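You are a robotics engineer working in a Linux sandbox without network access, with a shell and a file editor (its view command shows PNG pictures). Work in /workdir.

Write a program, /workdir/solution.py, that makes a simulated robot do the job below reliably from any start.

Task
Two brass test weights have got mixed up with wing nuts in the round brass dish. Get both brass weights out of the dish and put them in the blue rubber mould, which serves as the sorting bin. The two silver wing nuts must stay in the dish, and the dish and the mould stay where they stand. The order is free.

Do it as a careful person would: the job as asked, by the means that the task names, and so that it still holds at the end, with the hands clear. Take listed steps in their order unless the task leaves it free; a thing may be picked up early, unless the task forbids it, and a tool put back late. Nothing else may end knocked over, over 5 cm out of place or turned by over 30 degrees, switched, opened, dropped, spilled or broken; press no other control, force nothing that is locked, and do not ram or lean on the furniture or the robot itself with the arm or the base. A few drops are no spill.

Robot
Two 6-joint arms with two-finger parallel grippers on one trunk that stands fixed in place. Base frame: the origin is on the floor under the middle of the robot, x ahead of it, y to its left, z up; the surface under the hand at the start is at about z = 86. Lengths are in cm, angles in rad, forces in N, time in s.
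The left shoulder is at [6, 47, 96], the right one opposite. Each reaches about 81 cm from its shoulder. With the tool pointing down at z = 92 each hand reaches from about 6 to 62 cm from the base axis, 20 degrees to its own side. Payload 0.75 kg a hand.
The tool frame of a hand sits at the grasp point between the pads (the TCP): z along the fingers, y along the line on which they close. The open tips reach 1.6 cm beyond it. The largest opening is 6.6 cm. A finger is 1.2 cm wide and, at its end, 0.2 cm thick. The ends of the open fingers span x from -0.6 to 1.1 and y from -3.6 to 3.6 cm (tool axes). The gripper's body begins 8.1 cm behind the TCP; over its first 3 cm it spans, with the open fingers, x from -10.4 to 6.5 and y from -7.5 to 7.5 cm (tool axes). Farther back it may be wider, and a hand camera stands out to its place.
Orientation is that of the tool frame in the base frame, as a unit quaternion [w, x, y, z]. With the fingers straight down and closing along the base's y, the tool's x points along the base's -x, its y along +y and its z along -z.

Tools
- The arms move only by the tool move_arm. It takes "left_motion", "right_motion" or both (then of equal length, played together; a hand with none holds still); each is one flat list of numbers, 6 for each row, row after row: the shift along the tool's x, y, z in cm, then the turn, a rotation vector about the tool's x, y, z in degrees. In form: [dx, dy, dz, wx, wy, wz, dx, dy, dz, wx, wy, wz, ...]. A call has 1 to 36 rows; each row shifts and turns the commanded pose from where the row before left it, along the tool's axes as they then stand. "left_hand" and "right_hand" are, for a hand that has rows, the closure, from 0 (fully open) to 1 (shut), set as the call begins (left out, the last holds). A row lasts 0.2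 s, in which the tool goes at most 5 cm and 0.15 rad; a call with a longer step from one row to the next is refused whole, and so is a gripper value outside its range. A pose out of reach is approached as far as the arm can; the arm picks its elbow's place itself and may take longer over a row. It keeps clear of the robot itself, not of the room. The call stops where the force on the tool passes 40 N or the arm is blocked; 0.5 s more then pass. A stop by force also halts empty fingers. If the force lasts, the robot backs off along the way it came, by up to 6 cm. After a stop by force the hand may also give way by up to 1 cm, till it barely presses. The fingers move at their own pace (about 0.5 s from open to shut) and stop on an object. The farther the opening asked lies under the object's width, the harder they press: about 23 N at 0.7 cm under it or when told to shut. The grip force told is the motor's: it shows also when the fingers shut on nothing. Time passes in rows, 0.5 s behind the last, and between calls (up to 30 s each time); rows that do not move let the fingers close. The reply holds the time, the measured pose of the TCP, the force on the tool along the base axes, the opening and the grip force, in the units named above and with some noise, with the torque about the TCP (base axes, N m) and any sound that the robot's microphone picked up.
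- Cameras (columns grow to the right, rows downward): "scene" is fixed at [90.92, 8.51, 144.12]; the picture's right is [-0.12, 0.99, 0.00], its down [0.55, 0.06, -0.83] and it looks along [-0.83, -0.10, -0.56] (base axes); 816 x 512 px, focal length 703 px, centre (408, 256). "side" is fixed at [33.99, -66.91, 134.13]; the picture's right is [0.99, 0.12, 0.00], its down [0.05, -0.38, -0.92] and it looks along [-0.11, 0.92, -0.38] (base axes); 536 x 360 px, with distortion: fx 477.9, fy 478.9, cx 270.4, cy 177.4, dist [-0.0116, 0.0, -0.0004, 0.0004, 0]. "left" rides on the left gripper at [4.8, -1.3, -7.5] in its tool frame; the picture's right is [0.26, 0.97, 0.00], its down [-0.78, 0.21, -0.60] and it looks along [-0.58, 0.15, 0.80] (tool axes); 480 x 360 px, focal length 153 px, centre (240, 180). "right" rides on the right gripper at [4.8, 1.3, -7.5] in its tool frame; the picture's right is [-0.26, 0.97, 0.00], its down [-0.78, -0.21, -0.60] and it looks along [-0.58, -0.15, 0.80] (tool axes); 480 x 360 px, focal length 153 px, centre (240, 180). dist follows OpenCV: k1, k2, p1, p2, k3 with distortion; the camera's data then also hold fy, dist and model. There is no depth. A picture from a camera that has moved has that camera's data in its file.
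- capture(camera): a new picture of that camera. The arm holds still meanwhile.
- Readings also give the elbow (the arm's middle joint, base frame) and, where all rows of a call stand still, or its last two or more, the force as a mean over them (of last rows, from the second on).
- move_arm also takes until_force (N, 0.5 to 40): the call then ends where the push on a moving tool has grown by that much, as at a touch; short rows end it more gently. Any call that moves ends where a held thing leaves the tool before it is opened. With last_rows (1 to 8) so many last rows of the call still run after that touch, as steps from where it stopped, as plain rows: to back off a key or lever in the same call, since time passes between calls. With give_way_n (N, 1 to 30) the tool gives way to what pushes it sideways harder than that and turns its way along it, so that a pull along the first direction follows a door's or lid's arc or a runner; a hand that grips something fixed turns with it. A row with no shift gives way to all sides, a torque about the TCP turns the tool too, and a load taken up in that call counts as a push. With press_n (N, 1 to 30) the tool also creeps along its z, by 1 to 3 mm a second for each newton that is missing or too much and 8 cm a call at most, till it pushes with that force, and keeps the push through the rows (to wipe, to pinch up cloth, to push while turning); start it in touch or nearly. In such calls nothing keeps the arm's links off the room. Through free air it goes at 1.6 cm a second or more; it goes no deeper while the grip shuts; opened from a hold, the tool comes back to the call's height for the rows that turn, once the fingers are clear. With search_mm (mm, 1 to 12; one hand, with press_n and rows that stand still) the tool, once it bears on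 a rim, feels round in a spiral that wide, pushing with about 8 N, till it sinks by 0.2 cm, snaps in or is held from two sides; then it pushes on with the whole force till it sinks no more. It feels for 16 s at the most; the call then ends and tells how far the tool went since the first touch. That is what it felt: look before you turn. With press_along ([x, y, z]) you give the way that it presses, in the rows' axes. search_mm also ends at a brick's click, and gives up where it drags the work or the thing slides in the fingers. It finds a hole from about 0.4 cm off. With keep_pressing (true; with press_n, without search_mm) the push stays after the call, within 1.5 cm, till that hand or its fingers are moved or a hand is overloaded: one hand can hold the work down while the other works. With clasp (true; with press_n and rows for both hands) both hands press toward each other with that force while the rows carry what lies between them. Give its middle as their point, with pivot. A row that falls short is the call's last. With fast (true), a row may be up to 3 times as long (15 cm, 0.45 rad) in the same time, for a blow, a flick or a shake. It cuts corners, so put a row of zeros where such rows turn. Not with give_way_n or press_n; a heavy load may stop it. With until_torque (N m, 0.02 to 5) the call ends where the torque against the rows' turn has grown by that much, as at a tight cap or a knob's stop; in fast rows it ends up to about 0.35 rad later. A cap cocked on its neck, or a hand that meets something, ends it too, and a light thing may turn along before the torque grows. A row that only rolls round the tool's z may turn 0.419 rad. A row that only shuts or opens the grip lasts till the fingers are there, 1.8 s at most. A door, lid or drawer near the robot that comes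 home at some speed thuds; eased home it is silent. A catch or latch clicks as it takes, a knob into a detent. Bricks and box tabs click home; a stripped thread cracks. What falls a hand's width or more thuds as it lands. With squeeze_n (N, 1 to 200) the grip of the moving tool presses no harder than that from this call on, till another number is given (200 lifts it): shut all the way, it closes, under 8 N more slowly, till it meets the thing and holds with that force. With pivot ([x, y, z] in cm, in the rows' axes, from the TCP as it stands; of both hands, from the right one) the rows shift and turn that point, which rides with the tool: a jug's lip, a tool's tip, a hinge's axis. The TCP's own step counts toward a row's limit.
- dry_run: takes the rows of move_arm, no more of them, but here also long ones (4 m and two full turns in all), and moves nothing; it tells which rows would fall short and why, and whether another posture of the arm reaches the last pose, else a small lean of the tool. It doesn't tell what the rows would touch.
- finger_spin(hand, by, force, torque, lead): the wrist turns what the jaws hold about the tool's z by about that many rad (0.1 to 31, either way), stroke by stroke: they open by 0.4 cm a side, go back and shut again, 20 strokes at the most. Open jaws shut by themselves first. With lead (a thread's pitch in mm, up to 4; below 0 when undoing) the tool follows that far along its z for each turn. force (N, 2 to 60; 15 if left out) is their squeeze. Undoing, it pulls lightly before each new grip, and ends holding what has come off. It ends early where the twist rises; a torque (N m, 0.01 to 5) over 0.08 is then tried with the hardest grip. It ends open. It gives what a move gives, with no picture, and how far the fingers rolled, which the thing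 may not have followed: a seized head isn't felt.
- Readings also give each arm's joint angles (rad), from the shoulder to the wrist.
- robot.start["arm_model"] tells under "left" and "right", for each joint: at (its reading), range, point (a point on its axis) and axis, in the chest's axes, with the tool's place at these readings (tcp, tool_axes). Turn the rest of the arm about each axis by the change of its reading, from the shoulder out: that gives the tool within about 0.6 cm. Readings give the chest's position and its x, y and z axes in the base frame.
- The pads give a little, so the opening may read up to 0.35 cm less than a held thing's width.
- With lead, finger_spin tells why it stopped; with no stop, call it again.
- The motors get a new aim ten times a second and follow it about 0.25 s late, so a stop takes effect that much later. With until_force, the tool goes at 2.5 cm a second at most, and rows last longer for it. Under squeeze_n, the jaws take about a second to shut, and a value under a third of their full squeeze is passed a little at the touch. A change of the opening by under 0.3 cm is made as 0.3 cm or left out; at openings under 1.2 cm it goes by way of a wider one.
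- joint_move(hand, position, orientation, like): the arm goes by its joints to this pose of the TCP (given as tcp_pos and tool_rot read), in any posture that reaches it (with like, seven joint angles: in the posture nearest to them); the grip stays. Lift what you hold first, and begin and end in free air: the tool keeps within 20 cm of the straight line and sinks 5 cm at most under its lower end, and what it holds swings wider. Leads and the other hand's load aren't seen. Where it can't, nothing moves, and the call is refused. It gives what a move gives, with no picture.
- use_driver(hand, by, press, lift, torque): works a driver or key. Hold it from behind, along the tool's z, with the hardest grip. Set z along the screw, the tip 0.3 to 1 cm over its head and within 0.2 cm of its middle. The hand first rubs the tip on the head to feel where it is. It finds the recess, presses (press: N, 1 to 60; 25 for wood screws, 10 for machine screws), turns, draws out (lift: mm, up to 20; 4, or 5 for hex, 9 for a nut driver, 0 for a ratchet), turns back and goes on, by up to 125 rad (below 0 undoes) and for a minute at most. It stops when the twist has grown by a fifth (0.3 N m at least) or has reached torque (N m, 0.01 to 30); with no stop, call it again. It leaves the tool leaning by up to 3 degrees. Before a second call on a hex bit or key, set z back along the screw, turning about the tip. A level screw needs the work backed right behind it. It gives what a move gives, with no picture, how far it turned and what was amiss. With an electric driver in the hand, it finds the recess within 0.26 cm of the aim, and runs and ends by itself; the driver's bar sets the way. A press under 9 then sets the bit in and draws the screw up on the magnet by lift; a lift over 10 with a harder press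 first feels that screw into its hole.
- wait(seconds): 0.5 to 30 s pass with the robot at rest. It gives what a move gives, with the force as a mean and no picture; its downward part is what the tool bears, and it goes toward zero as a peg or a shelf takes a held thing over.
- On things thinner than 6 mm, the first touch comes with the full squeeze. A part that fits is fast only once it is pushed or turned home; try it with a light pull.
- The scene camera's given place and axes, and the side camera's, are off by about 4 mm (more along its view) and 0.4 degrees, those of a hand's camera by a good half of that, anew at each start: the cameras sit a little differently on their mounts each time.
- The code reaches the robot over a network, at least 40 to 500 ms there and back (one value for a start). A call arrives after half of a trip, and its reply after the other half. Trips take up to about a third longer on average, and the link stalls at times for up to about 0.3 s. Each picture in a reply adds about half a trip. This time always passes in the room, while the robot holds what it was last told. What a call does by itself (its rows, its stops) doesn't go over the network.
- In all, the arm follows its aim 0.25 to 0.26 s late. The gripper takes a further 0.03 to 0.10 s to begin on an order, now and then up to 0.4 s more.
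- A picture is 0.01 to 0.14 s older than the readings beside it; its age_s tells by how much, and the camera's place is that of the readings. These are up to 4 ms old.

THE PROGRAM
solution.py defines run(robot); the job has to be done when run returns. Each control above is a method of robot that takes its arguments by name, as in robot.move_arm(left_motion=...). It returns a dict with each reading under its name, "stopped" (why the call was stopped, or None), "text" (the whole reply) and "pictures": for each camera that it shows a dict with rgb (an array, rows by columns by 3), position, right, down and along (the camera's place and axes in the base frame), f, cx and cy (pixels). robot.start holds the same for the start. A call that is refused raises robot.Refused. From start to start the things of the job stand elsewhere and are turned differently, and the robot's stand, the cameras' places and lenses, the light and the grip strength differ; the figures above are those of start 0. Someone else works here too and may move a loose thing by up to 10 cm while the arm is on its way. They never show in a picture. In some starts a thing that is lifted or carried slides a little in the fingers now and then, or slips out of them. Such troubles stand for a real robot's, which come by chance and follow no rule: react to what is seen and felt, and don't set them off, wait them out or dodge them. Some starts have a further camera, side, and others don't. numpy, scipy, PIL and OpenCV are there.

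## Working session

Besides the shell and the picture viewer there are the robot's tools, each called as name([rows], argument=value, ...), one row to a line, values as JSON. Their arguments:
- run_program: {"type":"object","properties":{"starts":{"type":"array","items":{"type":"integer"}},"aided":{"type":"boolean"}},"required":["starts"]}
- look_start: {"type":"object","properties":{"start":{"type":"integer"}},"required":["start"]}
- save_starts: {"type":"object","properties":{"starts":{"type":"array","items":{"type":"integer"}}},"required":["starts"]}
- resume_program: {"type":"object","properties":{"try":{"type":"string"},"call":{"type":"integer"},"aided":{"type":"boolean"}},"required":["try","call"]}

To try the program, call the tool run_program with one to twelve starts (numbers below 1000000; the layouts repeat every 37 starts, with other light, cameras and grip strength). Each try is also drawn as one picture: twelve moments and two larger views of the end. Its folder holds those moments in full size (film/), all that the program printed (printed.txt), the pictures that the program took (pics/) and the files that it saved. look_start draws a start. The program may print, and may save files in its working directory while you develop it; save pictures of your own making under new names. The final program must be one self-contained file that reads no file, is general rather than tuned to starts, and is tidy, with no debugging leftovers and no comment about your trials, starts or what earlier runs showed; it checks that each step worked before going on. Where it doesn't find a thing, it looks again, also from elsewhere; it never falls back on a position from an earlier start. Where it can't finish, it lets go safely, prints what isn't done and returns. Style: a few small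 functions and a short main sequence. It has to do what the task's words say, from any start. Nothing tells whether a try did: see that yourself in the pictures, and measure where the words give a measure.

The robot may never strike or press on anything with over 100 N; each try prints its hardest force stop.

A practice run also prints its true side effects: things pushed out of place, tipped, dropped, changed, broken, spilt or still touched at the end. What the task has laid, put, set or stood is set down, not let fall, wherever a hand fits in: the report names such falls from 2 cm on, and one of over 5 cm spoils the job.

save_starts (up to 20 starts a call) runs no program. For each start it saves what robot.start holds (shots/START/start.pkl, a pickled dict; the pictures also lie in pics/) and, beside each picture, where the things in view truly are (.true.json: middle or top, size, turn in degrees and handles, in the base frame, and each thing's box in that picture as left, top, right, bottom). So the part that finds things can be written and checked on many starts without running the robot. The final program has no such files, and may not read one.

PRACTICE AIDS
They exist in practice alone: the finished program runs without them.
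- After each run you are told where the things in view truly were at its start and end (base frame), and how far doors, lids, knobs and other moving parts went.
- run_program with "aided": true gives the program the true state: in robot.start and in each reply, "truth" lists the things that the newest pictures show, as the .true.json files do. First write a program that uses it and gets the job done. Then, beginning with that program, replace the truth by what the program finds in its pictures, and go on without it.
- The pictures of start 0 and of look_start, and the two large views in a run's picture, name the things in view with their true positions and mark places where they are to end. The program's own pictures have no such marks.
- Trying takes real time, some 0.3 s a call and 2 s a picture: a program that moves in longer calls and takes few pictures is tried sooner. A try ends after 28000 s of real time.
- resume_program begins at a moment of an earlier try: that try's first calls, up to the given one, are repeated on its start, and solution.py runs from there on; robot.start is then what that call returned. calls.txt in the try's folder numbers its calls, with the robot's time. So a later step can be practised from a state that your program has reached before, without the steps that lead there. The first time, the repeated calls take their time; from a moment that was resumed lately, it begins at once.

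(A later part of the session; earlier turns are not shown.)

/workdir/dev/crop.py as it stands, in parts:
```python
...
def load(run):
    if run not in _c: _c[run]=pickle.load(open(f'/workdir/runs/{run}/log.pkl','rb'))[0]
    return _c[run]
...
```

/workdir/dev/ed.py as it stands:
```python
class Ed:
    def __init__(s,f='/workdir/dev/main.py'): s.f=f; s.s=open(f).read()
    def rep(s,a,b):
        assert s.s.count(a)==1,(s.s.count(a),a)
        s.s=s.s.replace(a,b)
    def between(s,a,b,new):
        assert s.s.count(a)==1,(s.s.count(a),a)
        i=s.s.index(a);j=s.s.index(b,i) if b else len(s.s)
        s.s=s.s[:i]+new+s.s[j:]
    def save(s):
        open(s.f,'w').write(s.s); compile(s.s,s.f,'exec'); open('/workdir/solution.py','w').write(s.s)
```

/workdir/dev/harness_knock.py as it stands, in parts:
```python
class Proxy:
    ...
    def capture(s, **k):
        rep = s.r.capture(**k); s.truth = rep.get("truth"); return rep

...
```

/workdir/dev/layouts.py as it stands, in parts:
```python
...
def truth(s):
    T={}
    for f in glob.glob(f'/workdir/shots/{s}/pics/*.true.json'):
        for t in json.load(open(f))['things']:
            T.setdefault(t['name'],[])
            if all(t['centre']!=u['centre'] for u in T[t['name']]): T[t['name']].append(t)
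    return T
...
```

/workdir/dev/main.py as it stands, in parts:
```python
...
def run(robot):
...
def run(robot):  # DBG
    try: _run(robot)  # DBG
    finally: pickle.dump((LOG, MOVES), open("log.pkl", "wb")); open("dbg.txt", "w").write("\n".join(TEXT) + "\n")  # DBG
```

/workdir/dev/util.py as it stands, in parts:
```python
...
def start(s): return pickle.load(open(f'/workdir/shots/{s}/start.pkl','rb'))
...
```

View /workdir/dev/a.png

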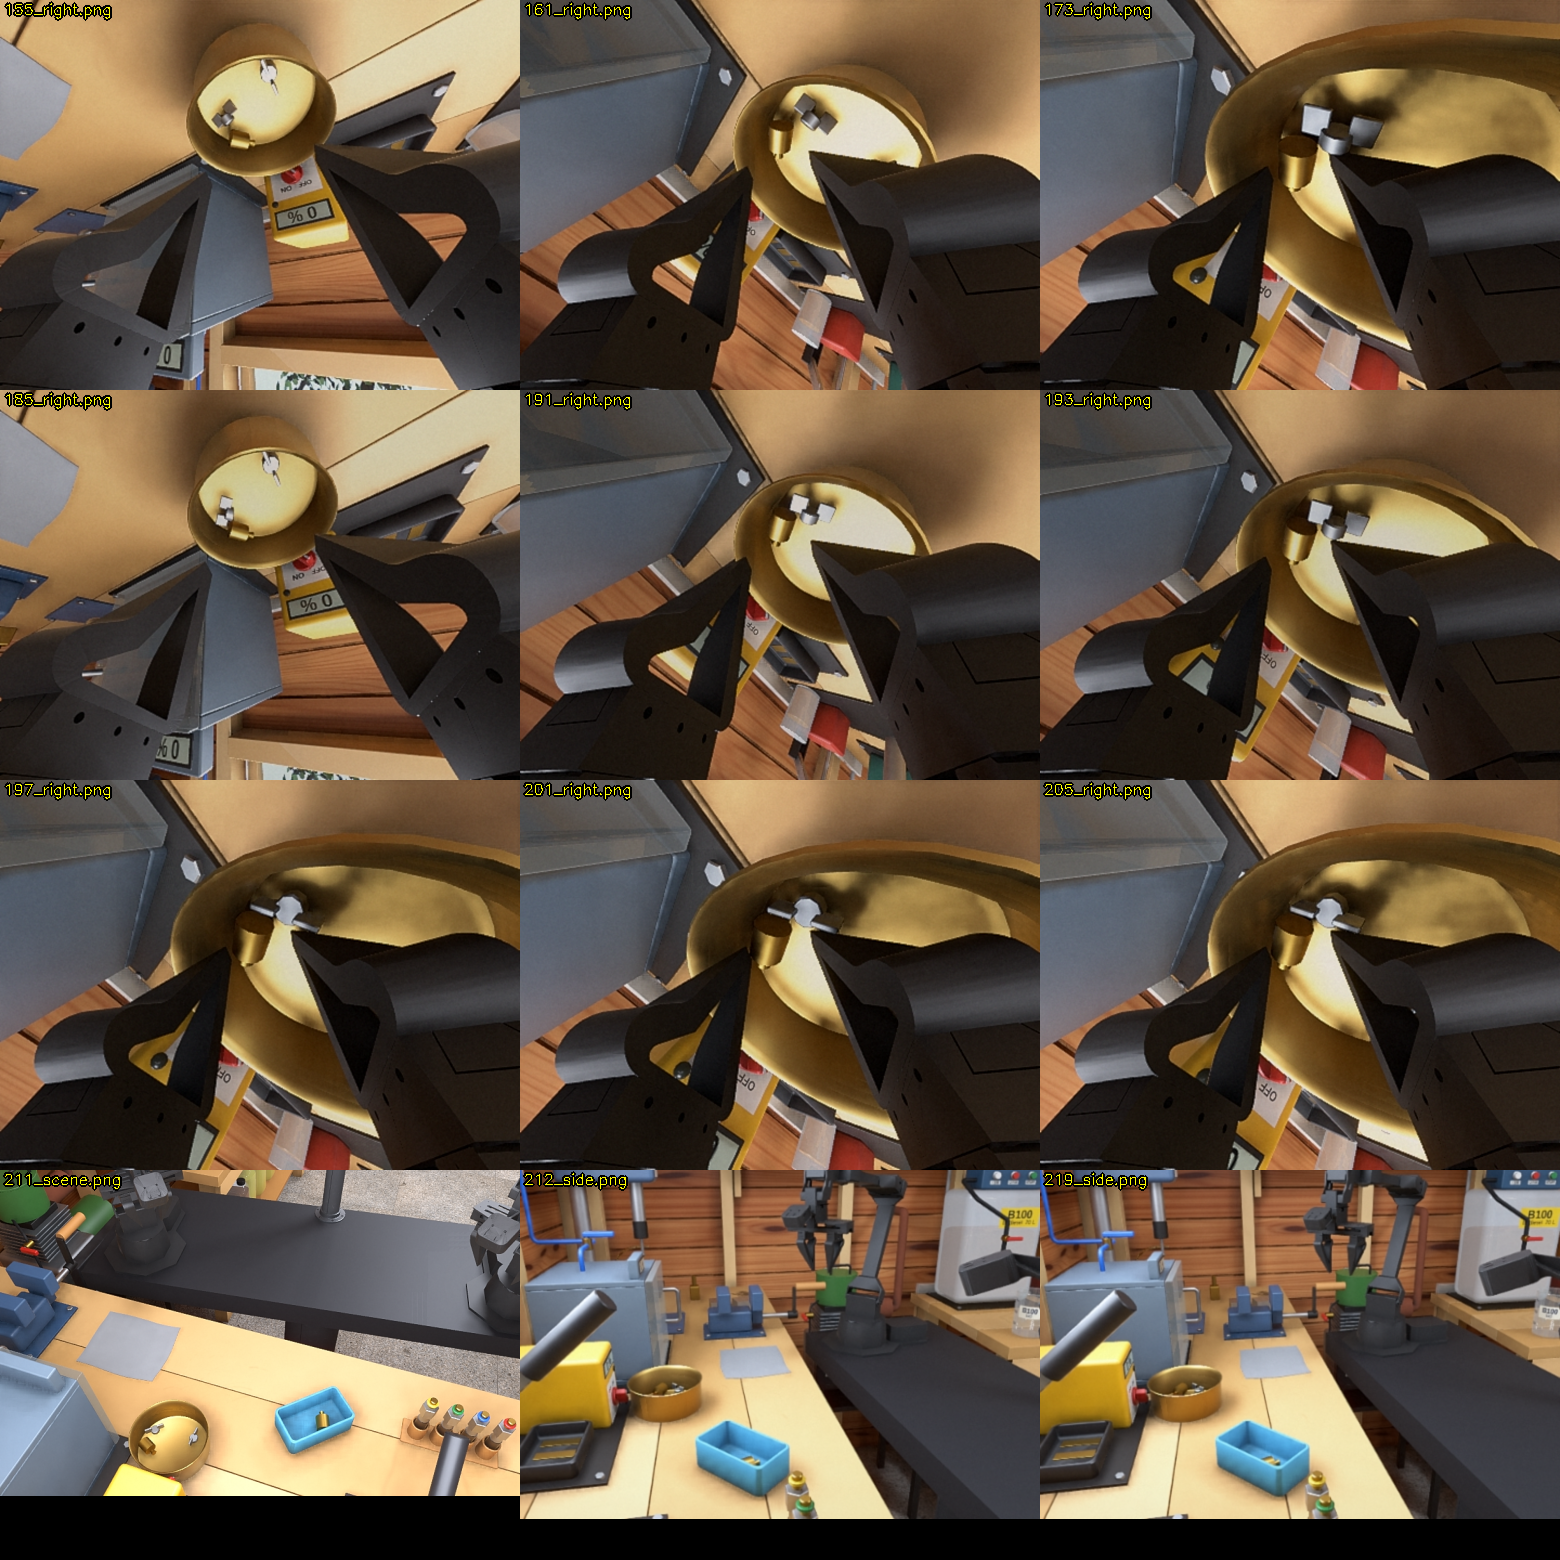

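```bash
cd /workdir/dev && cat harness_slid.py; echo ------; cat harness_drop.py; echo -----; cat layouts.py | head -30; python3 - <<'E'
import json,glob
for f in sorted(glob.glob('/workdir/shots/35/pics/*scene*.true.json')):
    d=json.load(open(f))
    for t in (d if isinstance(d,list) else d.get('things',d)): print(t)
E
```

```text
"""Sort the two brass weights out of the dish into the blue mould.

Things are found by laying their outlines on the edges in the pictures. Each hand picture also
levels the arm's own pose against the dish or the mould. Lengths are in cm, angles in rad.
"""
import copy
from contextlib import suppress
from dataclasses import dataclass, replace

import cv2
import numpy as np
from scipy import ndimage
from scipy.spatial.transform import Rotation
import pickle  # DBG
np.set_printoptions(precision=2, suppress=True, linewidth=200)  # DBG
LOG, MOVES, TEXT = [], [], []  # DBG
def dbg(*a): TEXT.append(' '.join(map(str, a)))  # DBG

UP = np.array([0.0, 0.0, 1.0])
BENCH, TALLEST = 86.0, 100.0
WORK_MIDDLE, WORK_RADIUS = np.array([48.0, 0.0, BENCH]), 45.0
SIZES = {"large": (1.28, 2.55, 3.65), "small": (1.1, 2.2, 3.2)}  # radius, height of the body, whole height
NECK, KNOB = 0.33, 0.46  # radii
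NUTS = ("one nut", "other nut")
GOOD_MATCH = 0.55

HANDS = ("left", "right")
ARM_LENGTH, HAND_LENGTH, FINGERTIP, FULL_OPENING = 60.6, 20.0, 1.6, 6.6
EASY_STRETCH, FULL_STRETCH = 57.5, 59.5  # from the shoulder to the wrist
# How far each joint's command has to lead it against friction, turning down and up, and how far that may vary.
LEADS = np.array([(-3, -28, -10, -3, -6, -3), (3, 5, 10, 2, 6, 2)]) / 1000
LEAD_RANGE = np.array([12, 60, 30, 12, 16, 12]) / 1000
# Sections through a finger: tool z, least and greatest x, inner and outer face beyond the opening.
FINGER = np.array([(FINGERTIP, -0.05, 0.85, 0.0, 0.2), (-3.4, -1.9, 1.95, 0.45, 2.3),
                   (-5.3, -2.7, 2.8, 0.65, 2.55), (-6.4, -2.5, 2.6, 0.7, 2.6)])
TIPS = np.array([0.4, 0.0, FINGERTIP])  # midway between the fingertips
HOVER, HIGH = 6.5, TALLEST + 2.5
DESCENT = (HOVER, 3.0, 1.0, 0.0)
SIDES = (0.0, 0.9, -0.9)  # from which a hand looks at a place
HOPELESS, ATTEMPTS = 90.0, 20


class Setback(Exception):
    """A step did not work out, so the robot has to look and plan again."""


# ---------------------------------------------------------------- geometry

def unit(v):
    return v / (np.linalg.norm(v, axis=-1, keepdims=True) + 1e-9)


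def dot(a, b):
    return (a * b).sum(-1)


def vec(x, y, z):
    return np.stack(np.broadcast_arrays(x, y, z), -1).astype(float)


def turned(rot, points):
    return (rot @ points[..., None])[..., 0]


def apart(a, b):
    return np.linalg.norm(a[..., :2] - b[..., :2], axis=-1)


def excess(value, limit):
    """The square of how far a value lies above a limit."""
    return np.maximum(value - limit, 0) ** 2


def heading(angle):
    return vec(np.cos(angle), np.sin(angle), 0)


def ring(count):
    return np.linspace(0, 2 * np.pi, count, endpoint=False)


def grid(*values):
    return np.stack(np.meshgrid(*values, indexing="ij"), -1).reshape(-1, len(values)).astype(float)


def pairs(a, b):
    return np.c_[np.repeat(a, len(b), 0), np.tile(b.reshape(len(b), -1), (len(a), 1))]


def disc(middle, radius, step):
    offsets = grid(*[np.arange(-radius, radius + step, step)] * 2)
    return middle[:2] + offsets[np.linalg.norm(offsets, axis=1) <= radius]


def at_height(points, eye, z):
    """Where the lines of sight from the eye to the points pass the height z."""
    return points + (eye - points) * ((z - points[..., 2]) / (eye - points)[..., 2])[..., None]


def tool_rotation(yaw, pitch, roll=0.0):
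    """Fingers down, with their tips swung out by pitch toward yaw, and to the side by roll."""
    return Rotation.from_euler("ZXY", vec(yaw, roll, np.pi - pitch)).as_matrix()


def way_out(rot):
    """The steepest way up between the fingers."""
    return unit(UP - rot[..., 2:, 1] * rot[..., 1])


def turn_between(before, after):
    return Rotation.from_matrix(after @ before.T).as_rotvec()


def tilt_of(level):
    """A level is the error of a pose reading: height, tilt about x, tilt about y."""
    return Rotation.from_rotvec(vec(level[..., 1], level[..., 2], 0)).as_matrix()


# ---------------------------------------------------------------- shapes

def join(*parts):
    """An outline: points and the steps along it there, of no length where they are hidden."""
    points, steps = zip(*[np.broadcast_arrays(p, s * np.asarray(shown)[..., None]) for p, s, shown in parts])
    return np.concatenate(points, -2), np.concatenate(steps, -2)


def finger_points(width, depths):
    x0, x1, inner, outer = (np.interp(-depths, -FINGER[:, 0], FINGER[:, i]) for i in range(1, 5))
    one = np.stack([vec(x, width / 2 + y, depths) for x in (x0, x1) for y in (inner, outer)])
    return np.stack([one, one * [1, -1, 1]])


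def opened(points, widths):
    """Points of the shut fingers, at each of the openings."""
    return points + np.sign(points) * vec(0, widths[:, None] / 2, 0)


PADS = grid((-0.1, 0.4, 0.9), (-0.05, 0.05), (FINGERTIP, FINGERTIP - 0.6))
FINGER_BACKS = finger_points(0, np.arange(FINGERTIP, -5.5, -0.4))[:, 1::2].reshape(-1, 3)
HAND_BODY = np.r_[grid((-2, 2), np.linspace(-7.5, 7.5, 7), [-7.8]),
                  grid(np.linspace(-10.4, -4, 4), (-2.2, 2.2), [-8.5])]


class Vessel:
    """An open container with a rounded rectangle for its plan; the pose is x, y and, unless round, a turn."""

    def __init__(self, pose):
        self.pose, self.middle = pose, vec(*pose[:2], self.floor)
        self.axes = heading(pose[2:].sum() + np.array([0, np.pi / 2]))

    def outside(self, points):
        beyond = abs((points[..., :2] - self.pose[:2]) @ self.axes[:, :2].T) - self.half + self.corner
        return np.linalg.norm(np.maximum(beyond, 0), axis=-1) + np.minimum(beyond.max(-1), 0) - self.corner

    def contour(self, z, inset=0.0):
        out = heading(ring(40) + 0.01)[:, :2]
        plan = np.sign(out) * (self.half - self.corner) + (self.corner - inset) * out
        return plan @ self.axes + vec(*self.pose[:2], z)

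    def hull(self):
        return np.r_[self.contour(BENCH), self.contour(self.rim)]


class Dish(Vessel):
    name, colour, turns = "dish", "brass", np.zeros((1, 0))
    half, corner, wall, floor, rim, floor_radius = np.array([6.8, 6.8]), 6.8, 0.15, 86.4, 91.6, 6.35

    @classmethod
    def outline(cls, poses, eye):
        out = heading(ring(48))
        around = np.cross(UP, out)
        middle = vec(poses[:, :1], poses[:, 1:2], cls.rim)
        floor = middle + cls.floor_radius * out + (cls.floor - cls.rim) * UP
        return join((middle + cls.corner * out, around, True),
                    (floor, around, apart(at_height(floor, eye, cls.rim), middle) < cls.corner - cls.wall))


class Mould(Vessel):
    name, colour, turns = "mould", "blue", ring(20) / 2
    half, corner, wall, floor, rim = np.array([6.5, 3.75]), 1.0, 0.5, 86.5, 91.0

    @classmethod
    def outline(cls, poses, eye):
        long, short = heading(poses[:, 2:]), heading(poses[:, 2:] + np.pi / 2)
        middle = vec(poses[:, :1], poses[:, 1:2], BENCH)
        parts = []
        for out, along, (reach, length) in ((short, long, cls.half[::-1]), (long, short, cls.half)):
            for side in (out, -out):
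                foot = middle + reach * side + np.arange(1 - length, length - 0.9)[:, None] * along
                top = foot + (cls.rim - BENCH) * UP
                parts += [(top, along, True), (top - cls.wall * side, along, True),
                          (foot, along, dot(side, eye - foot) > 0)]
        return join(*parts)


@dataclass(eq=False)
class Thing:
    name: str
    middle: np.ndarray
    axis: np.ndarray
    score: float = 0.0

    @property
    def upright(self):
        return self.axis[2] > 0.7

    def moved(self, shift, rot=np.eye(3)):
        return replace(self, middle=turned(rot, self.middle) + shift, axis=turned(rot, self.axis))

    def in_hand(self, pos, rot):
        return self.moved(-pos).moved(0, np.swapaxes(rot, -1, -2))


class Nut(Thing):
    """A hub with two wings; middle is the top of the hub and axis runs along the wings."""
    hub, height, least_score = 0.7, 0.85, 0.4
    wing = np.array([(0.5, 0.55), (1.55, 0.8), (1.75, -0.1), (0.8, -0.35)])  # corners, along the axis and up

    def resting(self, floor):
        return replace(self, middle=vec(*self.middle[:2], floor + self.height), axis=unit(self.axis * [1, 1, 0]))

    def turn_to(self, axis):
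        """The shortest turn that lays the wings along an axis."""
        return np.angle((axis @ self.axis + 1j * axis @ np.cross(UP, self.axis)) ** 2) / 2

    def hull(self):
        foot = self.hub * heading(ring(8)) - self.height * UP
        return self.middle + np.r_[foot, self.wing @ [self.axis, UP], self.wing @ [-self.axis, UP]]

    def gap(self, points):
        frame = np.transpose([self.axis, np.cross(UP, self.axis), UP])
        along, across, up = np.moveaxis((points - self.middle) @ frame, -1, 0)
        wings = np.maximum(np.hypot(np.maximum(abs(along) - 1.65, 0), across) - 0.1, up - 0.85)
        return np.minimum(wings, np.maximum(np.hypot(along, across) - 0.8, up))

    def doubt(self, view, poses):
        """How far the top faces lack the colour of silver."""
        along, up = np.array([(-1.4, -0.9, 0, 0, 0.9, 1.4), (0.75, 0.65, 0, 0, 0.65, 0.75)])[..., None]
        tops = poses[:, None, :3] + along * unit(poses[:, None, 3:]) + up * UP
        return 0.6 * view.shows(~view.masks["silver"], tops).mean(1)

    def outline(self, poses, eye):
        middle, axis = poses[:, None, :3], unit(poses[:, None, 3:])
        across = np.cross(UP, axis)
        out = np.cos(ring(16))[:, None] * axis + np.sin(ring(16))[:, None] * across
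        top, around = middle + self.hub * out, self.hub * np.cross(UP, out) * np.pi / 8
        parts = [(top, around, abs(dot(out, across)) > 0.5),
                 (top - self.height * UP, around, dot(out, unit(eye - top)) > 0.2)]
        near = 0.1 * np.sign(dot(across, eye - middle))[..., None] * across
        for way in (axis, -axis):
            corners = [middle + along * way + up * UP for along, up in self.wing]
            for i, face in ((0, near), (0, -near), (1, near), (2, near)):
                step = (corners[i + 1] - corners[i]) / 3
                parts.append((corners[i] + face + np.arange(0.5, 3)[:, None] * step, step, True))
        return join(*parts)


class Weight(Thing):
    """A cylinder with a knob; middle is that of the cylinder and axis points to the knob."""
    least_score = GOOD_MATCH

    def resting(self, floor):
        radius, body, _ = SIZES[self.name]
        height, axis = (body / 2, UP) if self.upright else (radius, unit(self.axis * [1, 1, 0]))
        return replace(self, middle=vec(*self.middle[:2], floor + height), axis=axis)

    def hull(self):
        radius, body, height = SIZES[self.name]
        axis = self.axis[..., None, :]
        across = unit(np.cross(axis, [0.5, 0.6, 0.7]))
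        out = np.cos(ring(10))[:, None] * across + np.sin(ring(10))[:, None] * np.cross(axis, across)
        rings = [wide * out + (up - body / 2) * axis for wide, up in ((radius, 0), (radius, body), (0.5, height))]
        return self.middle[..., None, :] + np.concatenate(rings, -2)

    def gap(self, points):
        radius, body, height = SIZES[self.name]
        along = (points - self.middle) @ self.axis
        out = np.sqrt(abs(dot(points - self.middle, points - self.middle) - along ** 2))
        return np.minimum(np.maximum(out - radius, abs(along) - body / 2),
                          np.maximum(out - 0.5, abs(along) - height + body / 2))

    def doubt(self, view, poses):
        """How far the body has the colour of a nut."""
        inside = poses[:, None, :3] + 0.7 * np.r_[np.eye(3), -np.eye(3)]
        return 0.3 * view.shows(view.masks["grey"], inside).mean(1) + 0.03 * (not self.upright)

    def outline(self, poses, eye):
        """The edges and, on a lying weight, the streaks of light that run along the polished cylinder."""
        radius, body, height = SIZES[self.name]
        axis = unit(poses[:, None, 3:])
        foot = poses[:, None, :3] - body / 2 * axis
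        across = unit(np.cross(axis, eye - foot))
        near = np.cross(across, axis)
        eye_out, eye_up = dot(near, eye - foot), dot(axis, eye - foot)
        cos, sin = np.cos(ring(20)), np.sin(ring(20))
        out = cos[:, None] * near + sin[:, None] * across
        around = np.cross(axis, out) * np.pi / 10
        side_shown, cone_shown = cos * eye_out > radius, 0.55 * cos * eye_out + eye_up > body
        knob_shown = (eye_up > body - 0.8 * eye_out) & ((cos > 0) | (eye_up > height))
        parts = [(foot + radius * out, radius * around, side_shown | (eye_up < 0)),
                 (foot + radius * out + body * axis, radius * around, side_shown | cone_shown),
                 (foot + KNOB * out + height * axis, KNOB * around, knob_shown)]
        profile = np.array([(0, radius), (body, radius), (body + 0.46, NECK), (height, KNOB)])
        for (start, wide), (rise, widening), count in zip(profile, np.diff(profile, axis=0), (6, 3, 2)):
            cosine = np.clip((wide + widening / rise * (eye_up - start)) / (eye_out + 1e-6), -1, 1)[..., None]
            shown = (abs(cosine[..., 0]) < 0.8) & ((start == 0) | (eye_up > body - 0.4 * eye_out))
            for side in (across, -across):
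                limb = cosine * near + np.sqrt(1 - cosine ** 2) * side
                step = (widening * limb + rise * axis) / count
                parts.append((foot + wide * limb + start * axis + np.arange(0.5, count)[:, None] * step, step, shown))
        for share in () if self.upright else (0.2, 0.4, 0.6, 0.8):
            streaks = foot + radius * out[:, cos > 0.5] + share * body * axis
            parts.append((streaks, 0.16 * body * axis, side_shown[:, cos > 0.5]))
        return join(*parts)


# ---------------------------------------------------------------- seeing

class View:
    """A picture with its camera. Pixels are complex numbers, column + 1j * row."""

    def __init__(self, picture):
        rgb, self.f = picture["rgb"], picture["f"]
        self.centre = complex(picture["cx"] - 0.5, picture["cy"] - 0.5)
        if "dist" in picture:
            lens = np.array([[self.f, 0, picture["cx"]], [0, picture["fy"], picture["cy"]], [0, 0, 1]])
            ideal = np.array([lens[0], [0, self.f, picture["cy"]], lens[2]])
            rgb = cv2.undistort(rgb, lens, np.array(picture["dist"], float), None, ideal)
        self.rgb = rgb
        self.eye = np.array(picture["position"], float)
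        self.axes = np.array([picture["right"], picture["down"], picture["along"]], float)
        self.pivot, self.level, self.slack = self.eye, np.zeros(3), np.array([0.4, 0.007, 0.007])
        self.light = cv2.GaussianBlur(np.log(rgb.astype(np.float32) + 25), (0, 0), 0.8)
        slope = (cv2.Sobel(self.light, -1, 1, 0) + 1j * cv2.Sobel(self.light, -1, 0, 1)) / 8
        size = np.linalg.norm(slope, axis=-1)
        field = (slope ** 2).sum(-1) / (size + 1e-4) / (cv2.GaussianBlur(size, (0, 0), 3) + 0.02)
        self.field = np.dstack([field.real, field.imag]).astype(np.float32)  # edges, by their doubled angle
        self.clear, self.blurred = np.ones(size.shape, np.float32), {}
< truncated lines 339-1220 >
...ps, with a look after each; give weight and trip anew."""
        arm.travel(*grasp_pose(arm, weight, trip)[:2])
        for height in DESCENT + (0.0,):
            pos, rot, span = grasp_pose(arm, weight, trip)
            if height > 1 and abs(arm.width - span - trip[2]) > 0.3:
                arm.grip(span + trip[2])
            if np.linalg.norm(arm.pose()[0] - pos) > 0.25:
                arm.approach(pos, rot, height)
                weight = self.follow(arm, weight, height == HOVER)
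            if height == HOVER:
                trip = plan_trip(self.scene, arm, weight, spot, trip)[1]
                if self.scene.dish_home is None and isinstance(self.scene.vessel_at(weight.middle), Dish):
                    self.scene.dish_home = self.scene.vessels[Dish].middle
        return weight, trip

    def pick(self, arm, weight, trip, spot):
        """Grip a weight and lift it."""
        self.take_turn(arm)
        self.clue = weight.middle
        weight, trip = self.come_down(arm, weight, trip, spot)
        pos, _, span = grasp_pose(arm, weight, trip)
        opening, miss, held = arm.width, arm.pose()[0] - pos, weight.in_hand(*arm.pose())
        dbg(f"    miss {miss}")  # DBG
        if apart(miss, np.zeros(2)) > 0.6 or miss[2] > max(trip[3] - 0.4, 0.35):
            raise Setback("the fingers did not get round the weight")
        arm.grip(0)
        dbg(f"    gripped {arm.width} span {span:.2f} held {held.middle} {held.axis}")  # DBG
        by_knob = trip[3] < 0 and KNOB < arm.width < 4 * KNOB
        held.name = weight.name if by_knob else weight_of_width(arm.width)
        if not held.name or abs(arm.width - span + 0.1) > 0.55 and not by_knob:
            arm.grip(opening)
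            raise Setback("the grip missed the weight")
        self.scene.weights = {name: w for name, w in self.scene.weights.items() if name not in (weight.name, held.name)}
        arm.holding = held.moved(vec(0, -held.hull()[:, 1].max() / 2 - held.hull()[:, 1].min() / 2, 0))
        arm.holding = arm.holding.moved(2.6 * arm.holding.axis)
        arm.reply[f"{arm.name}_gripper_width"] = 2.4
        arm.withdraw()

    def check_hold(self, arm, view):
        """See how the weight sits in the fingers."""
        seen = track_weight(view, arm.holding.moved(*arm.pose()), 0.4, 0.3, 0.15)
        if seen.score > GOOD_MATCH:
            arm.holding = seen.in_hand(*arm.pose())
        dbg(f"    hold {arm.holding.middle} {arm.holding.axis} width {arm.width}")  # DBG

    def lower(self, arm, spot, way):
        """Bring the held weight down to its place in steps, with a look after each; give the set-down anew."""
        scene = self.scene
        arm.travel(*set_down_pose(scene, arm, arm.holding, spot, way))
        for height in DESCENT:
            arm.approach(*set_down_pose(scene, arm, arm.holding, spot, way), height)
            place = scene.vessels[Mould].middle if spot is None else spot
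            view, vessel = self.look(arm, place, 3.5) if height else (arm.view(), None)
            if spot is None and not vessel and height > 1:
                raise Setback("the mould is no longer where it was")
            self.check_hold(arm, view)
            if height > 1:
                way = plan_set_down(scene, arm, spot, way)[1]
        return way

    def put(self, arm, spot):
        """Set the held weight down at a spot on the bench or, for None, in the mould, and see that it is there."""
        scene = self.scene
        self.take_turn(arm)
        cost, way = plan_set_down(scene, arm, spot)
        if spot is None and cost > HOPELESS / 2:
            spot = scene.handover_spot(self.arms)
            cost, way = plan_set_down(scene, arm, spot)
        if cost > HOPELESS:
            raise Setback("there is no place to set the weight down")
        _, _, play, drop, _, _ = self.lower(arm, spot, way)
        weight = arm.holding.moved(*arm.pose())
        fall = weight.hull()[:, 2].min() - scene.floor_at(weight.middle)
        dbg(f"    release at {weight.middle} {weight.axis} fall {fall:.2f}")  # DBG
        if fall > drop + 1.0 or spot is None and scene.vessels[Mould].outside(weight.middle) > -1.2:
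            raise Setback("the weight did not get down to its place")
        arm.grip(arm.width + 0.1 + play)
        arm.withdraw()
        if spot is None:
            scene.weights[weight.name] = weight.resting(Mould.floor)
        self.clue = weight.middle
        self.inspect(arm, weight.middle)

    def sort_weights(self):
        """Carry weights till none is found outside the mould."""
        for _ in range(ATTEMPTS):
            arm, spot = self.holder(), None
            if not arm:
                self.search()
                if not self.scene.unsorted():
                    return
                weight = max(self.scene.unsorted(), key=lambda w: (not self.scene.vessel_at(w.middle), w.score))
                dbg(f"TRIP {weight.name} {weight.middle} {weight.axis}")  # DBG
                arm, trip, spot = plan_route(self.scene, self.arms, weight)
                self.pick(arm, weight, trip, spot)
            self.put(arm, spot)

    def turn_back(self, nut):
        """Come down on a wing of a nut in steps and pinch it, without lifting the nut."""
        arm, pinch = plan_pinch(self.scene, self.arms, nut)
        self.take_turn(arm)
        arm.travel(*pinch_pose(arm, nut, pinch))
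        arm.grip(pinch[2])
        for height in DESCENT:
            arm.approach(*pinch_pose(arm, nut, pinch), height)
            view, dish = self.look(arm, nut.middle, 3.5)
            if dish:
                self.scene.note_nuts(view)
            seen = self.scene.nuts[nut.name]
            if apart(seen.middle, nut.middle) > 2.5 or abs(seen.axis @ nut.axis) < 0.9 or height == HOVER and not dish:
                raise Setback("the wing nut is no longer where it was")
            nut = replace(nut, middle=seen.middle)
        arm.grip(0)
        dbg(f"    pinched {arm.width}")  # DBG
        arm.grip(pinch[2])
        arm.withdraw()

    def slide_back(self, arm):
        """Push the dish back to where it stood, with shut fingers against the nearer side of its rim."""
        home, middle = self.scene.dish_home, self.scene.vessels[Dish].middle
        way, yaw = unit(home - middle), arm.bearing(middle)
        rim = (Dish.rim - Dish.floor - 1.5) * UP - np.copysign(Dish.corner, way @ heading(yaw)) * way
        start, end = middle + rim - 2.4 * way, home + rim - 0.8 * way
        dbg(f"    SLIDE {middle} to {home}")  # DBG
        arm.grip(0)
        for tips in (start + HOVER * UP, start, end, end - way):
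            rot = arm.easy_rotation(tips, yaw, 0.9)
            arm.go(tips - rot @ TIPS, rot, 0.6, 0.5)
        arm.withdraw()

    def check_dish(self):
        """Look till the dish and both nuts are seen lying as they did; put right what was knocked on the way."""
        scene = self.scene
        arm = self.nearest_arm(scene.vessels[Dish].middle)
        for side in 3 * SIDES:
            self.inspect(arm, scene.vessels[Dish].middle, side)
            if scene.dish_shifted():
                self.slide_back(arm)
            elif scene.turned_nuts():
                self.turn_back(scene.turned_nuts()[0])
            elif scene.nuts_in_view == len(NUTS):
                return

    def back_off(self):
        """Lift the hands clear and forget what may have changed."""
        for arm in self.arms:
            if arm.aim:
                self.scene.failed_poses.append(arm.aim)
            if not arm.parked:
                self.clue, arm.aim = arm.pose()[0], None
                with suppress(Setback):
                    arm.rise(arm.safe_height(arm.pose()[1]))
        for weight in () if self.holder() else self.scene.unsorted():
            del self.scene.weights[weight.name]

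    def let_go(self, arm):
        """Stand a weight that can't be brought home on the bench, or else lower it where it is till it rests."""
        with suppress(Setback):
            self.put(arm, self.scene.handover_spot(self.arms))
        if arm.holding:
            pos, rot = arm.pose()
            drop = arm.holding.moved(pos, rot).hull()[:, 2].min() - self.scene.floor_at(pos)
            with suppress(Setback):
                arm.go(pos - drop * UP, rot, 0.5, 0.5)
            arm.grip(arm.width + 1.0)

    def clear_hands(self):
        with suppress(Setback):
            if self.holder():
                self.let_go(self.holder())
        for arm in self.arms:
            with suppress(Setback):
                arm.park()

    def report(self):
        left = self.scene.missing() + [weight.name for weight in self.scene.unsorted()]
        for name in SIZES:
            print(f"The {name} weight is {'not seen ' if name in left else ''}in the mould.")
        if self.scene.turned_nuts() or self.scene.nuts_in_view < len(NUTS):
            print("A wing nut is not seen lying in the dish as before.")
        if self.scene.dish_shifted():
            print("The dish is not back where it stood.")


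def run(robot):
    job = Job(robot)
    for _ in range(ATTEMPTS):
        try:
            job.survey()
            job.sort_weights()
            job.check_dish()
            break
        except Setback as setback:
            print(f"Looking again: {setback}.")
            dbg("SETBACK", setback)  # DBG
            job.back_off()
    job.clear_hands()
    job.report()


_run = run  # DBG
def run(robot):  # DBG
    try: _run(robot)  # DBG
    finally: pickle.dump((LOG, MOVES), open("log.pkl", "wb")); open("dbg.txt", "w").write("\n".join(TEXT) + "\n")  # DBG
------


_put = Job.put
def put(self, arm, spot):
    if not hasattr(self, "todo"):
        self.rnd = np.random.default_rng(int(abs(self.robot.start["left_tcp_pos"][0] * 100 + self.robot.start["right_tcp_pos"][1] * 1000)))
        self.todo = [["dish"], ["dish"], ["bench"], ["dish", "dish"], ["rim"]][self.rnd.integers(5)]
    if not self.todo:
        return _put(self, arm, spot)
    sc, rnd, place = self.scene, self.rnd, self.todo.pop()
    pos, rot = arm.pose()
    dish, mould = sc.vessels[Dish].middle, sc.vessels[Mould].middle
    goal = {"dish": 0.4 * dish + 0.6 * pos, "rim": dish + 7 * unit(mould - dish), "bench": dish + 9.5 * unit(mould - dish)}[place]
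    rot = Rotation.from_rotvec(0.5 * heading(rnd.uniform(0, 6.28))).as_matrix() @ rot
    arm.go(vec(*goal[:2], 96), rot, 1.5, 1.0)
    arm.grip(arm.width + 1.5)
    raise Setback("HARNESS dropped it over the " + place)
Job.put = put
-----
import pickle,json,glob,os,sys
import numpy as np
def truth(s):
    T={}
    for f in glob.glob(f'/workdir/shots/{s}/pics/*.true.json'):
        for t in json.load(open(f))['things']:
            T.setdefault(t['name'],[])
            if all(t['centre']!=u['centre'] for u in T[t['name']]): T[t['name']].append(t)
    return T
def tilt(d,z=88.6):
    for th in range(0,80):
        t=np.radians(th)
        if np.sqrt(60.3**2-(20*np.cos(t)+z-96)**2)+20*np.sin(t)>=d: return th
    return 99
if __name__=='__main__':
  for s in range(37):
    T=truth(s)
    L=np.array(T['large test weight'][0]['centre'][:2]);M=np.array(T['middle test weight'][0]['centre'][:2]);B=np.array(T['soap mould'][0]['centre'][:2])
    yaw=np.radians(T['large test weight'][0]['yaw']); 
    inj=T['injector rack'][0]['centre'][:2] if 'injector rack' in T else None
    R=np.array([[np.cos(yaw),np.sin(yaw)],[-np.sin(yaw),np.cos(yaw)]])
    o=''
    for n,sh in(('R',(6,-47)),('L',(6,47))):
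        o+=f' {n}: '+' '.join(f'{np.linalg.norm(p-sh):5.1f}({tilt(np.linalg.norm(p-sh)):2d})' for p in (L,M,B))
    ex=''
    if inj is not None:
        ex=f" bench: dish {np.round(R@((L+M)/2-inj),1)} mould {np.round(R@(B-inj),1)}"
        for k in('battery charger switch','blow booth door','injector tester pump lever'):
            if k in T: ex+=f" {k[:7]} {np.round(R@(np.array(T[k][0]['centre'][:2])-inj),1)}"
    print(f'{s:2d}',o,f"myaw {T['soap mould'][0]['yaw']%180:4.0f}",ex)
{'name': 'middle test weight', 'centre': [61.7, -14.4, 88.0], 'size': [2.2, 2.2, 3.2], 'yaw': -6.0, 'tilt': 0, 'foot_top_z': [86.4, 89.6], 'box': [252, 355, 273, 378]}
{'name': 'soap mould', 'centre': [50.1, 4.6, 88.5], 'size': [13.0, 7.5, 5.0], 'yaw': -53.0, 'tilt': 0, 'foot_top_z': [86.0, 91.0], 'box': [389, 344, 503, 419]}
{'name': 'large test weight', 'centre': [56.3, -17.8, 88.2], 'size': [2.6, 2.6, 3.6], 'yaw': -6.0, 'tilt': 0, 'foot_top_z': [86.4, 90.0], 'box': [262, 308, 285, 336]}
{'name': 'diesel injector', 'centre': [47.6, 23.4, 92.5], 'size': [2.3, 2.7, 11.1], 'yaw': -6.0, 'tilt': 0, 'foot_top_z': [87.0, 98.1], 'box': [588, 418, 625, 465]}
{'name': 'workshop rag', 'centre': [39.3, -36.7, 86.1], 'corners': [[47.1, -28.6, 86.1], [32.4, -27.6, 86.2], [31.0, -45.2, 86.1], [45.8, -46.2, 86.1]], 'top_z': 86.2, 'own_corners': [[31.0, -45.2, 86.1], [45.8, -46.2, 86.1], [47.1, -28.6, 86.1], [32.4, -27.6, 86.2]], 'lies_open': 1.0, 'box': [191, 135, 340, 246]}
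{'name': 'diesel injector', 'centre': [48.1, 27.4, 92.5], 'size': [2.3, 2.7, 11.1], 'yaw': -6.0, 'tilt': 0, 'foot_top_z': [87.0, 98.1], 'box': [619, 445, 660, 491]}
{'name': 'wing nut', 'centre': [56.8, -13.3, 87.2], 'size': [3.5, 1.6, 1.7], 'yaw': -6.0, 'tilt': 0, 'foot_top_z': [86.4, 88.1], 'box': [285, 333, 308, 356]}
{'name': 'diesel injector', 'centre': [48.5, 31.3, 92.5], 'size': [2.3, 2.7, 11.1], 'yaw': -6.0, 'tilt': 0, 'foot_top_z': [87.0, 98.1], 'box': [652, 473, 698, 512]}
{'name': 'brass dish', 'centre': [59.0, -16.1, 88.9], 'size': [13.8, 13.5, 5.7], 'yaw': -6.0, 'tilt': 0, 'foot_top_z': [86.0, 91.7], 'box': [204, 281, 322, 397]}
{'name': 'injector rack', 'centre': [48.3, 29.3, 88.0], 'size': [5.0, 17.0, 4.1], 'yaw': -6.0, 'tilt': 0, 'foot_top_z': [86.0, 90.1], 'box': [561, 438, 680, 512]}
{'name': 'diesel injector', 'centre': [48.9, 35.3, 92.5], 'size': [2.3, 2.7, 11.1], 'yaw': -6.0, 'tilt': 0, 'foot_top_z': [87.0, 98.1], 'box': [702, 502, 736, 512]}
{'name': 'wing nut', 'centre': [61.2, -18.8, 87.2], 'size': [3.5, 1.6, 1.7], 'yaw': -6.0, 'tilt': 0, 'foot_top_z': [86.4, 88.1], 'box': [227, 334, 252, 357]}
{'name': 'blow booth door', 'centre': [59.8, -41.5, 97.7], 'handles': [[54.7, -49.8, 97.7]], 'moves': 'turns', 'axis': [0.0, 0.0, -1.0], 'pivot': [60.5, -29.3, 97.7], 'now': 0.0, 'shut_open': [0.0, 105.0], 'box': [22, 91, 187, 305]}
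{'name': 'battery charger switch', 'centre': [68.3, -17.1, 90.5], 'handles': [[67.6, -17.0, 90.5]], 'moves': 'turns', 'axis': [0.99, -0.11, 0.0], 'pivot': [69.3, -17.2, 90.5], 'now': -0.0, 'shut_open': [0.0, 70.0], 'box': [197, 372, 215, 397]}
{'name': 'vice crank', 'centre': [21.7, -58.3, 94.3], 'handles': [[16.9, -57.8, 98.0]], 'moves': 'turns', 'axis': [-0.99, 0.11, 0.0], 'pivot': [24.1, -58.5, 90.0], 'now': 0.0, 'shut_open': [0.0, 360.0], 'box': [206, 0, 280, 85]}
{'name': 'bench vice jaw', 'centre': [33.0, -59.5, 94.3], 'moves': 'slides', 'axis': [0.99, -0.11, 0.0], 'now': 0.0, 'shut_open': [0.0, 5.6], 'box': [152, 31, 209, 104]}
```

```bash
cd /workdir/dev && cp main.py ../solution.py && python3 - <<'E'
from layouts import *
for s in range(37):
    T=truth(s)
    if 'blow booth door' not in T: print(s,'-');continue
    D=np.array(T['brass dish'][0]['centre'][:2]);B=np.array(T['soap mould'][0]['centre'][:2]);P=np.array(T['blow booth door'][0]['pivot'][:2])
    yaw=np.radians(T['large test weight'][0]['yaw']);R=np.array([[np.cos(yaw),np.sin(yaw)],[-np.sin(yaw),np.cos(yaw)]])
    c=T.get('battery charger switch')
    print(s,D,'dish-pivot',(R@(D-P)).round(1),'mould-pivot',(R@(B-P)).round(1), 'switch-pivot', c and (R@(np.array(c[0]['centre'][:2])-P)).round(1))
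E
```

```text
0 [38.9 -6.6] dish-pivot [-27.3  13.1] mould-pivot [-26.6  35.1] switch-pivot None
1 -
2 [54.7 -8.7] dish-pivot [-8.9 13.1] mould-pivot [-19.1  27.9] switch-pivot [ 6.5 13. ]
3 [ 48.6 -14.9] dish-pivot [-14.6  13.1] mould-pivot [-27.8  38.3] switch-pivot [ 6.5 12.9]
4 -
5 [44.2 -8.8] dish-pivot [-19.6  19.1] mould-pivot [-11.   32.4] switch-pivot [ 6.4 13. ]
6 -
7 -
8 [ 35.8 -12.3] dish-pivot [-24.3  13. ] mould-pivot [-26.4  35.6] switch-pivot None
9 [ 40.7 -14.7] dish-pivot [-22.5  13. ] mould-pivot [-10.6  27.9] switch-pivot [ 6.5 13. ]
10 -
11 [ 39.7 -17.8] dish-pivot [-25.1  13. ] mould-pivot [-14.6  34.9] switch-pivot [ 6.4 13. ]
12 [54.3 -7.8] dish-pivot [-9.8 13. ] mould-pivot [-4.8 25.7] switch-pivot None
13 [ 59.8 -17.4] dish-pivot [-5.4 13. ] mould-pivot [-19.6  29.6] switch-pivot None
14 [ 38.8 -14.8] dish-pivot [-23.7  13.1] mould-pivot [-26.4  31. ] switch-pivot [ 6.4 13. ]
15 [55.3 -8.7] dish-pivot [-13.  13.] mould-pivot [-18.4  29.8] switch-pivot None
16 -
17 [ 56.3 -17.2] dish-pivot [-8.3 13. ] mould-pivot [-15.9  36.2] switch-pivot None
18 [ 37.7 -13.3] dish-pivot [-24.8  12.8] mould-pivot [-25.   27.3] switch-pivot [ 6.3 12.9]
19 -
20 [45.2 -7.8] dish-pivot [-19.6  18.7] mould-pivot [-18.5  41.3] switch-pivot [ 6.3 13. ]
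21 [ 36.9 -10.4] dish-pivot [-26.3  12.9] mould-pivot [-22.3  26.2] switch-pivot [ 6.3 13.1]
22 [ 47.6 -25.6] dish-pivot [-12.1  13.1] mould-pivot [-14.4  30.2] switch-pivot None
23 [ 39.1 -15.8] dish-pivot [-22.6  12.9] mould-pivot [-15.2  29.4] switch-pivot [ 6.4 13.1]
24 -
25 -
26 -
27 -
28 [ 50.8 -12. ] dish-pivot [-16.   13.1] mould-pivot [-22.9  37.6] switch-pivot None
29 [ 44.1 -27.1] dish-pivot [-15.4  13.1] mould-pivot [-11.1  31.5] switch-pivot None
30 [ 50.8 -10.3] dish-pivot [-14.8  12.9] mould-pivot [-14.2  27.7] switch-pivot None
31 [ 32.7 -16.1] dish-pivot [-27.3  13.3] mould-pivot [-16.2  29.2] switch-pivot [ 6.5 13. ]
32 -
33 -
34 [ 40.2 -13.8] dish-pivot [-25.9  13. ] mould-pivot [-24.3  29.4] switch-pivot [ 6.3 13. ]
35 [ 59.  -16.1] dish-pivot [-2.9 13. ] mould-pivot [-13.9  32.6] switch-pivot [ 6.5 12.9]
36 [ 45.5 -18.6] dish-pivot [-16.3  12.9] mould-pivot [-19.7  32.5] switch-pivot [ 6.4 13. ]
```

resume_program(try="044_start257", call=125)

```text
start 257: the program crashed; ended at 206 s after 0 calls; force stops 0; side effects: wing nuts tipped; wing nuts was pushed out of place; picture: runs/045_start257/film.png
truly, at the start (base frame, cm): middle test weight middle [61.7, -14.4, 88.0], turned -6.0 degrees; soap mould middle [50.1, 4.6, 88.5], turned -53.0 degrees; large test weight middle [56.3, -17.8, 88.2], turned -6.0 degrees; workshop rag middle [39.3, -36.7, 86.1], its own corners [[31.0, -45.2, 86.1], [45.8, -46.2, 86.1], [47.1, -28.6, 86.1], [32.4, -27.6, 86.2]], 100% lying open; diesel injector middle [47.6, 23.4, 92.5], turned -6.0 degrees; diesel injector middle [48.1, 27.4, 92.5], turned -6.0 degrees; wing nut middle [56.8, -13.3, 87.2], turned -6.0 degrees; brass dish middle [59.0, -16.1, 88.9], turned -6.0 degrees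; diesel injector middle [48.5, 31.3, 92.5], turned -6.0 degrees; wing nut middle [61.2, -18.8, 87.2], turned -6.0 degrees; injector rack middle [48.3, 29.3, 88.0], turned -6.0 degrees; blow booth door middle [59.8, -41.5, 97.7], turned to 0.0 degrees (shut 0.0, open 105.0); diesel injector middle [48.9, 35.3, 92.5], turned -6.0 degrees; vice crank middle [21.7, -58.3, 94.3], turned to 0.0 degrees (shut 0.0, open 360.0); bench vice jaw middle [33.0, -59.5, 94.3], slid to 0.0 (shut 0.0, open 5.6); battery charger switch middle [68.3, -17.1, 90.5], turned to -0.0 degrees (shut 0.0, open 70.0)
truly, at the end (base frame, cm): middle test weight middle [61.4, -20.3, 87.5], turned 122.0 degrees; soap mould middle [50.1, 4.6, 88.5], turned -53.0 degrees; large test weight middle [49.6, 6.3, 87.8], turned 103.0 degrees; workshop rag middle [39.3, -36.7, 86.1], its own corners [[31.0, -45.2, 86.1], [45.8, -46.2, 86.1], [47.1, -28.6, 86.1], [32.4, -27.6, 86.2]], 100% lying open; vice crank middle [21.7, -58.3, 94.3], turned to 0.0 degrees (shut 0.0, open 360.0); diesel injector middle [48.5, 31.3, 92.5], turned -6.0 degrees; diesel injector middle [48.1, 27.4, 92.5], turned -6.0 degrees; diesel injector middle [48.9, 35.3, 92.5], turned -6.0 degrees; diesel injector middle [47.6, 23.4, 92.5], turned -6.0 degrees; bench vice jaw middle [33.0, -59.5, 94.3], slid to 0.0 (shut 0.0, open 5.6); injector rack middle [48.3, 29.3, 88.0], turned -6.0 degrees; rusty pipe nipple middle [49.4, 49.1, 87.3], turned 84.0 degrees; blow booth door middle [59.8, -41.5, 97.7], turned to 0.0 degrees (shut 0.0, open 105.0); rusty coach bolt middle [49.5, 54.9, 86.9], turned 84.0 degrees; wing nut middle [57.6, -19.7, 87.0], turned -80.0 degrees; wing nut middle [56.8, -13.3, 87.2], turned -6.0 degrees
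truly, parts that move: blow booth door turns from 0 (shut) to 105 (open) degrees: 0 at the start, 0 to 0 on the way, 0 at the end; vice crank turns from 0 (shut) to 360 (open) degrees: 0 at the start, 0 to 0 on the way, 0 at the end; bench vice jaw slides from 0 (shut) to 56 (open) mm: 0 at the start, 0 to 0 on the way, 0 at the end; battery charger switch turns from 0 (shut) to 70 (open) degrees: -0 at the start, -0 to -0 on the way, -0 at the end; blow booth air valve turns from 0 (shut) to 90 (open) degrees: 0 at the start, 0 to 0 on the way, 0 at the end; injector tester pump lever turns from 0 (shut) to 40 (open) degrees: -0 at the start, -0 to -0 on the way, -0 at the end
Traceback (most recent call last):
  File "solution.py", line 1423, in run
    try: _run(robot)  # DBG
         ~~~~^^^^^^^
  File "solution.py", line 1406, in run
    job = Job(robot)
  File "solution.py", line 1090, in __init__
    left, right = self.arms = [Arm(robot, name) for name in HANDS]
                               ~~~^^^^^^^^^^^^^
  File "solution.py", line 578, in __init__
    self.mount = mount_error(View(robot.start["pictures"][name]), *self.reading(), self.width)
                                  ~~~~~~~~~~~~~~~~~~~~~~~^^^^^^
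KeyError: 'left'
```

```bash
cd /workdir/dev && python3 - <<'E'
from ed import Ed
e=Ed()
e.rep("""def run(robot):  # DBG
""","""def run(robot):  # DBG
    if "left" not in robot.start["pictures"]:  # DBG
        for name in ("left", "right", "scene", "side"):  # DBG
            with suppress(Exception): robot.start["pictures"][name] = robot.capture(camera=name)["pictures"][name]  # DBG
""")
e.save()
E
tail -8 main.py | cut -c1-140
```

```text
_run = run  # DBG
def run(robot):  # DBG
    if "left" not in robot.start["pictures"]:  # DBG
        for name in ("left", "right", "scene", "side"):  # DBG
            with suppress(Exception): robot.start["pictures"][name] = robot.capture(camera=name)["pictures"][name]  # DBG
    try: _run(robot)  # DBG
    finally: pickle.dump((LOG, MOVES), open("log.pkl", "wb")); open("dbg.txt", "w").write("\n".join(TEXT) + "\n")  # DBG
```

resume_program(try="044_start257", call=125)

```text
start 257: the program ran to its end; ended at 493 s after 189 calls; force stops 0; side effects: wing nuts tipped; wing nuts was pushed out of place; picture: runs/046_start257/film.png
truly, at the start (base frame, cm): middle test weight middle [61.7, -14.4, 88.0], turned -6.0 degrees; soap mould middle [50.1, 4.6, 88.5], turned -53.0 degrees; large test weight middle [56.3, -17.8, 88.2], turned -6.0 degrees; workshop rag middle [39.3, -36.7, 86.1], its own corners [[31.0, -45.2, 86.1], [45.8, -46.2, 86.1], [47.1, -28.6, 86.1], [32.4, -27.6, 86.2]], 100% lying open; diesel injector middle [47.6, 23.4, 92.5], turned -6.0 degrees; diesel injector middle [48.1, 27.4, 92.5], turned -6.0 degrees; wing nut middle [56.8, -13.3, 87.2], turned -6.0 degrees; brass dish middle [59.0, -16.1, 88.9], turned -6.0 degrees; diesel injector middle [48.5, 31.3, 92.5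], turned -6.0 degrees; wing nut middle [61.2, -18.8, 87.2], turned -6.0 degrees; injector rack middle [48.3, 29.3, 88.0], turned -6.0 degrees; blow booth door middle [59.8, -41.5, 97.7], turned to 0.0 degrees (shut 0.0, open 105.0); diesel injector middle [48.9, 35.3, 92.5], turned -6.0 degrees; vice crank middle [21.7, -58.3, 94.3], turned to 0.0 degrees (shut 0.0, open 360.0); bench vice jaw middle [33.0, -59.5, 94.3], slid to 0.0 (shut 0.0, open 5.6); battery charger switch middle [68.3, -17.1, 90.5], turned to -0.0 degrees (shut 0.0, open 70.0)
truly, at the end (base frame, cm): middle test weight middle [52.2, 3.6, 88.1], turned 36.0 degrees; soap mould middle [50.1, 4.6, 88.5], turned -53.0 degrees; large test weight middle [49.6, 6.2, 87.8], turned 103.0 degrees; workshop rag middle [39.3, -36.7, 86.1], its own corners [[31.0, -45.2, 86.1], [45.8, -46.2, 86.1], [47.1, -28.6, 86.1], [32.4, -27.6, 86.2]], 100% lying open; vice crank middle [21.7, -58.3, 94.3], turned to 0.0 degrees (shut 0.0, open 360.0); diesel injector middle [48.5, 31.3, 92.5], turned -6.0 degrees; diesel injector middle [48.1, 27.4, 92.5], turned -6.0 degrees; diesel injector middle [48.9, 35.3, 92.5], turned -6.0 degrees; diesel injector middle [47.6, 23.4, 92.5], turned -6.0 degrees; bench vice jaw middle [33.0, -59.5, 94.3], slid to 0.0 (shut 0.0, open 5.6); injector rack middle [48.3, 29.3, 88.0], turned -6.0 degrees; blow booth door middle [59.8, -41.5, 97.7], turned to 0.0 degrees (shut 0.0, open 105.0); wing nut middle [57.8, -19.8, 87.0], turned -79.0 degrees; wing nut middle [56.9, -13.5, 87.2], turned -6.0 degrees; brass dish middle [59.2, -16.4, 88.9], turned -5.0 degrees
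truly, parts that move: blow booth door turns from 0 (shut) to 105 (open) degrees: 0 at the start, 0 to 0 on the way, 0 at the end; vice crank turns from 0 (shut) to 360 (open) degrees: 0 at the start, 0 to 0 on the way, 0 at the end; bench vice jaw slides from 0 (shut) to 56 (open) mm: 0 at the start, 0 to 0 on the way, 0 at the end; battery charger switch turns from 0 (shut) to 70 (open) degrees: -0 at the start, -0 to -0 on the way, -0 at the end; blow booth air valve turns from 0 (shut) to 90 (open) degrees: 0 at the start, 0 to 0 on the way, 0 at the end; injector tester pump lever turns from 0 (shut) to 40 (open) degrees: -0 at the start, -0 to -0 on the way, -0 at the end; pressure pipe union turns from 0 (shut) to 85 (open) degrees: 85 at the start, 85 to 85 on the way, 85 at the end; gauge valve turns from 0 (shut) to 90 (open) degrees: 0 at the start, 0 to 0 on the way, 0 at the end
Looking again: the fingers did not get round the weight.
Looking again: the right hand is blocked on its way down.
Looking again: the weight slipped out.
Looking again: the weight slipped out.
The large weight is in the mould.
The small weight is in the mould.
A wing nut is not seen lying in the dish as before.
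```

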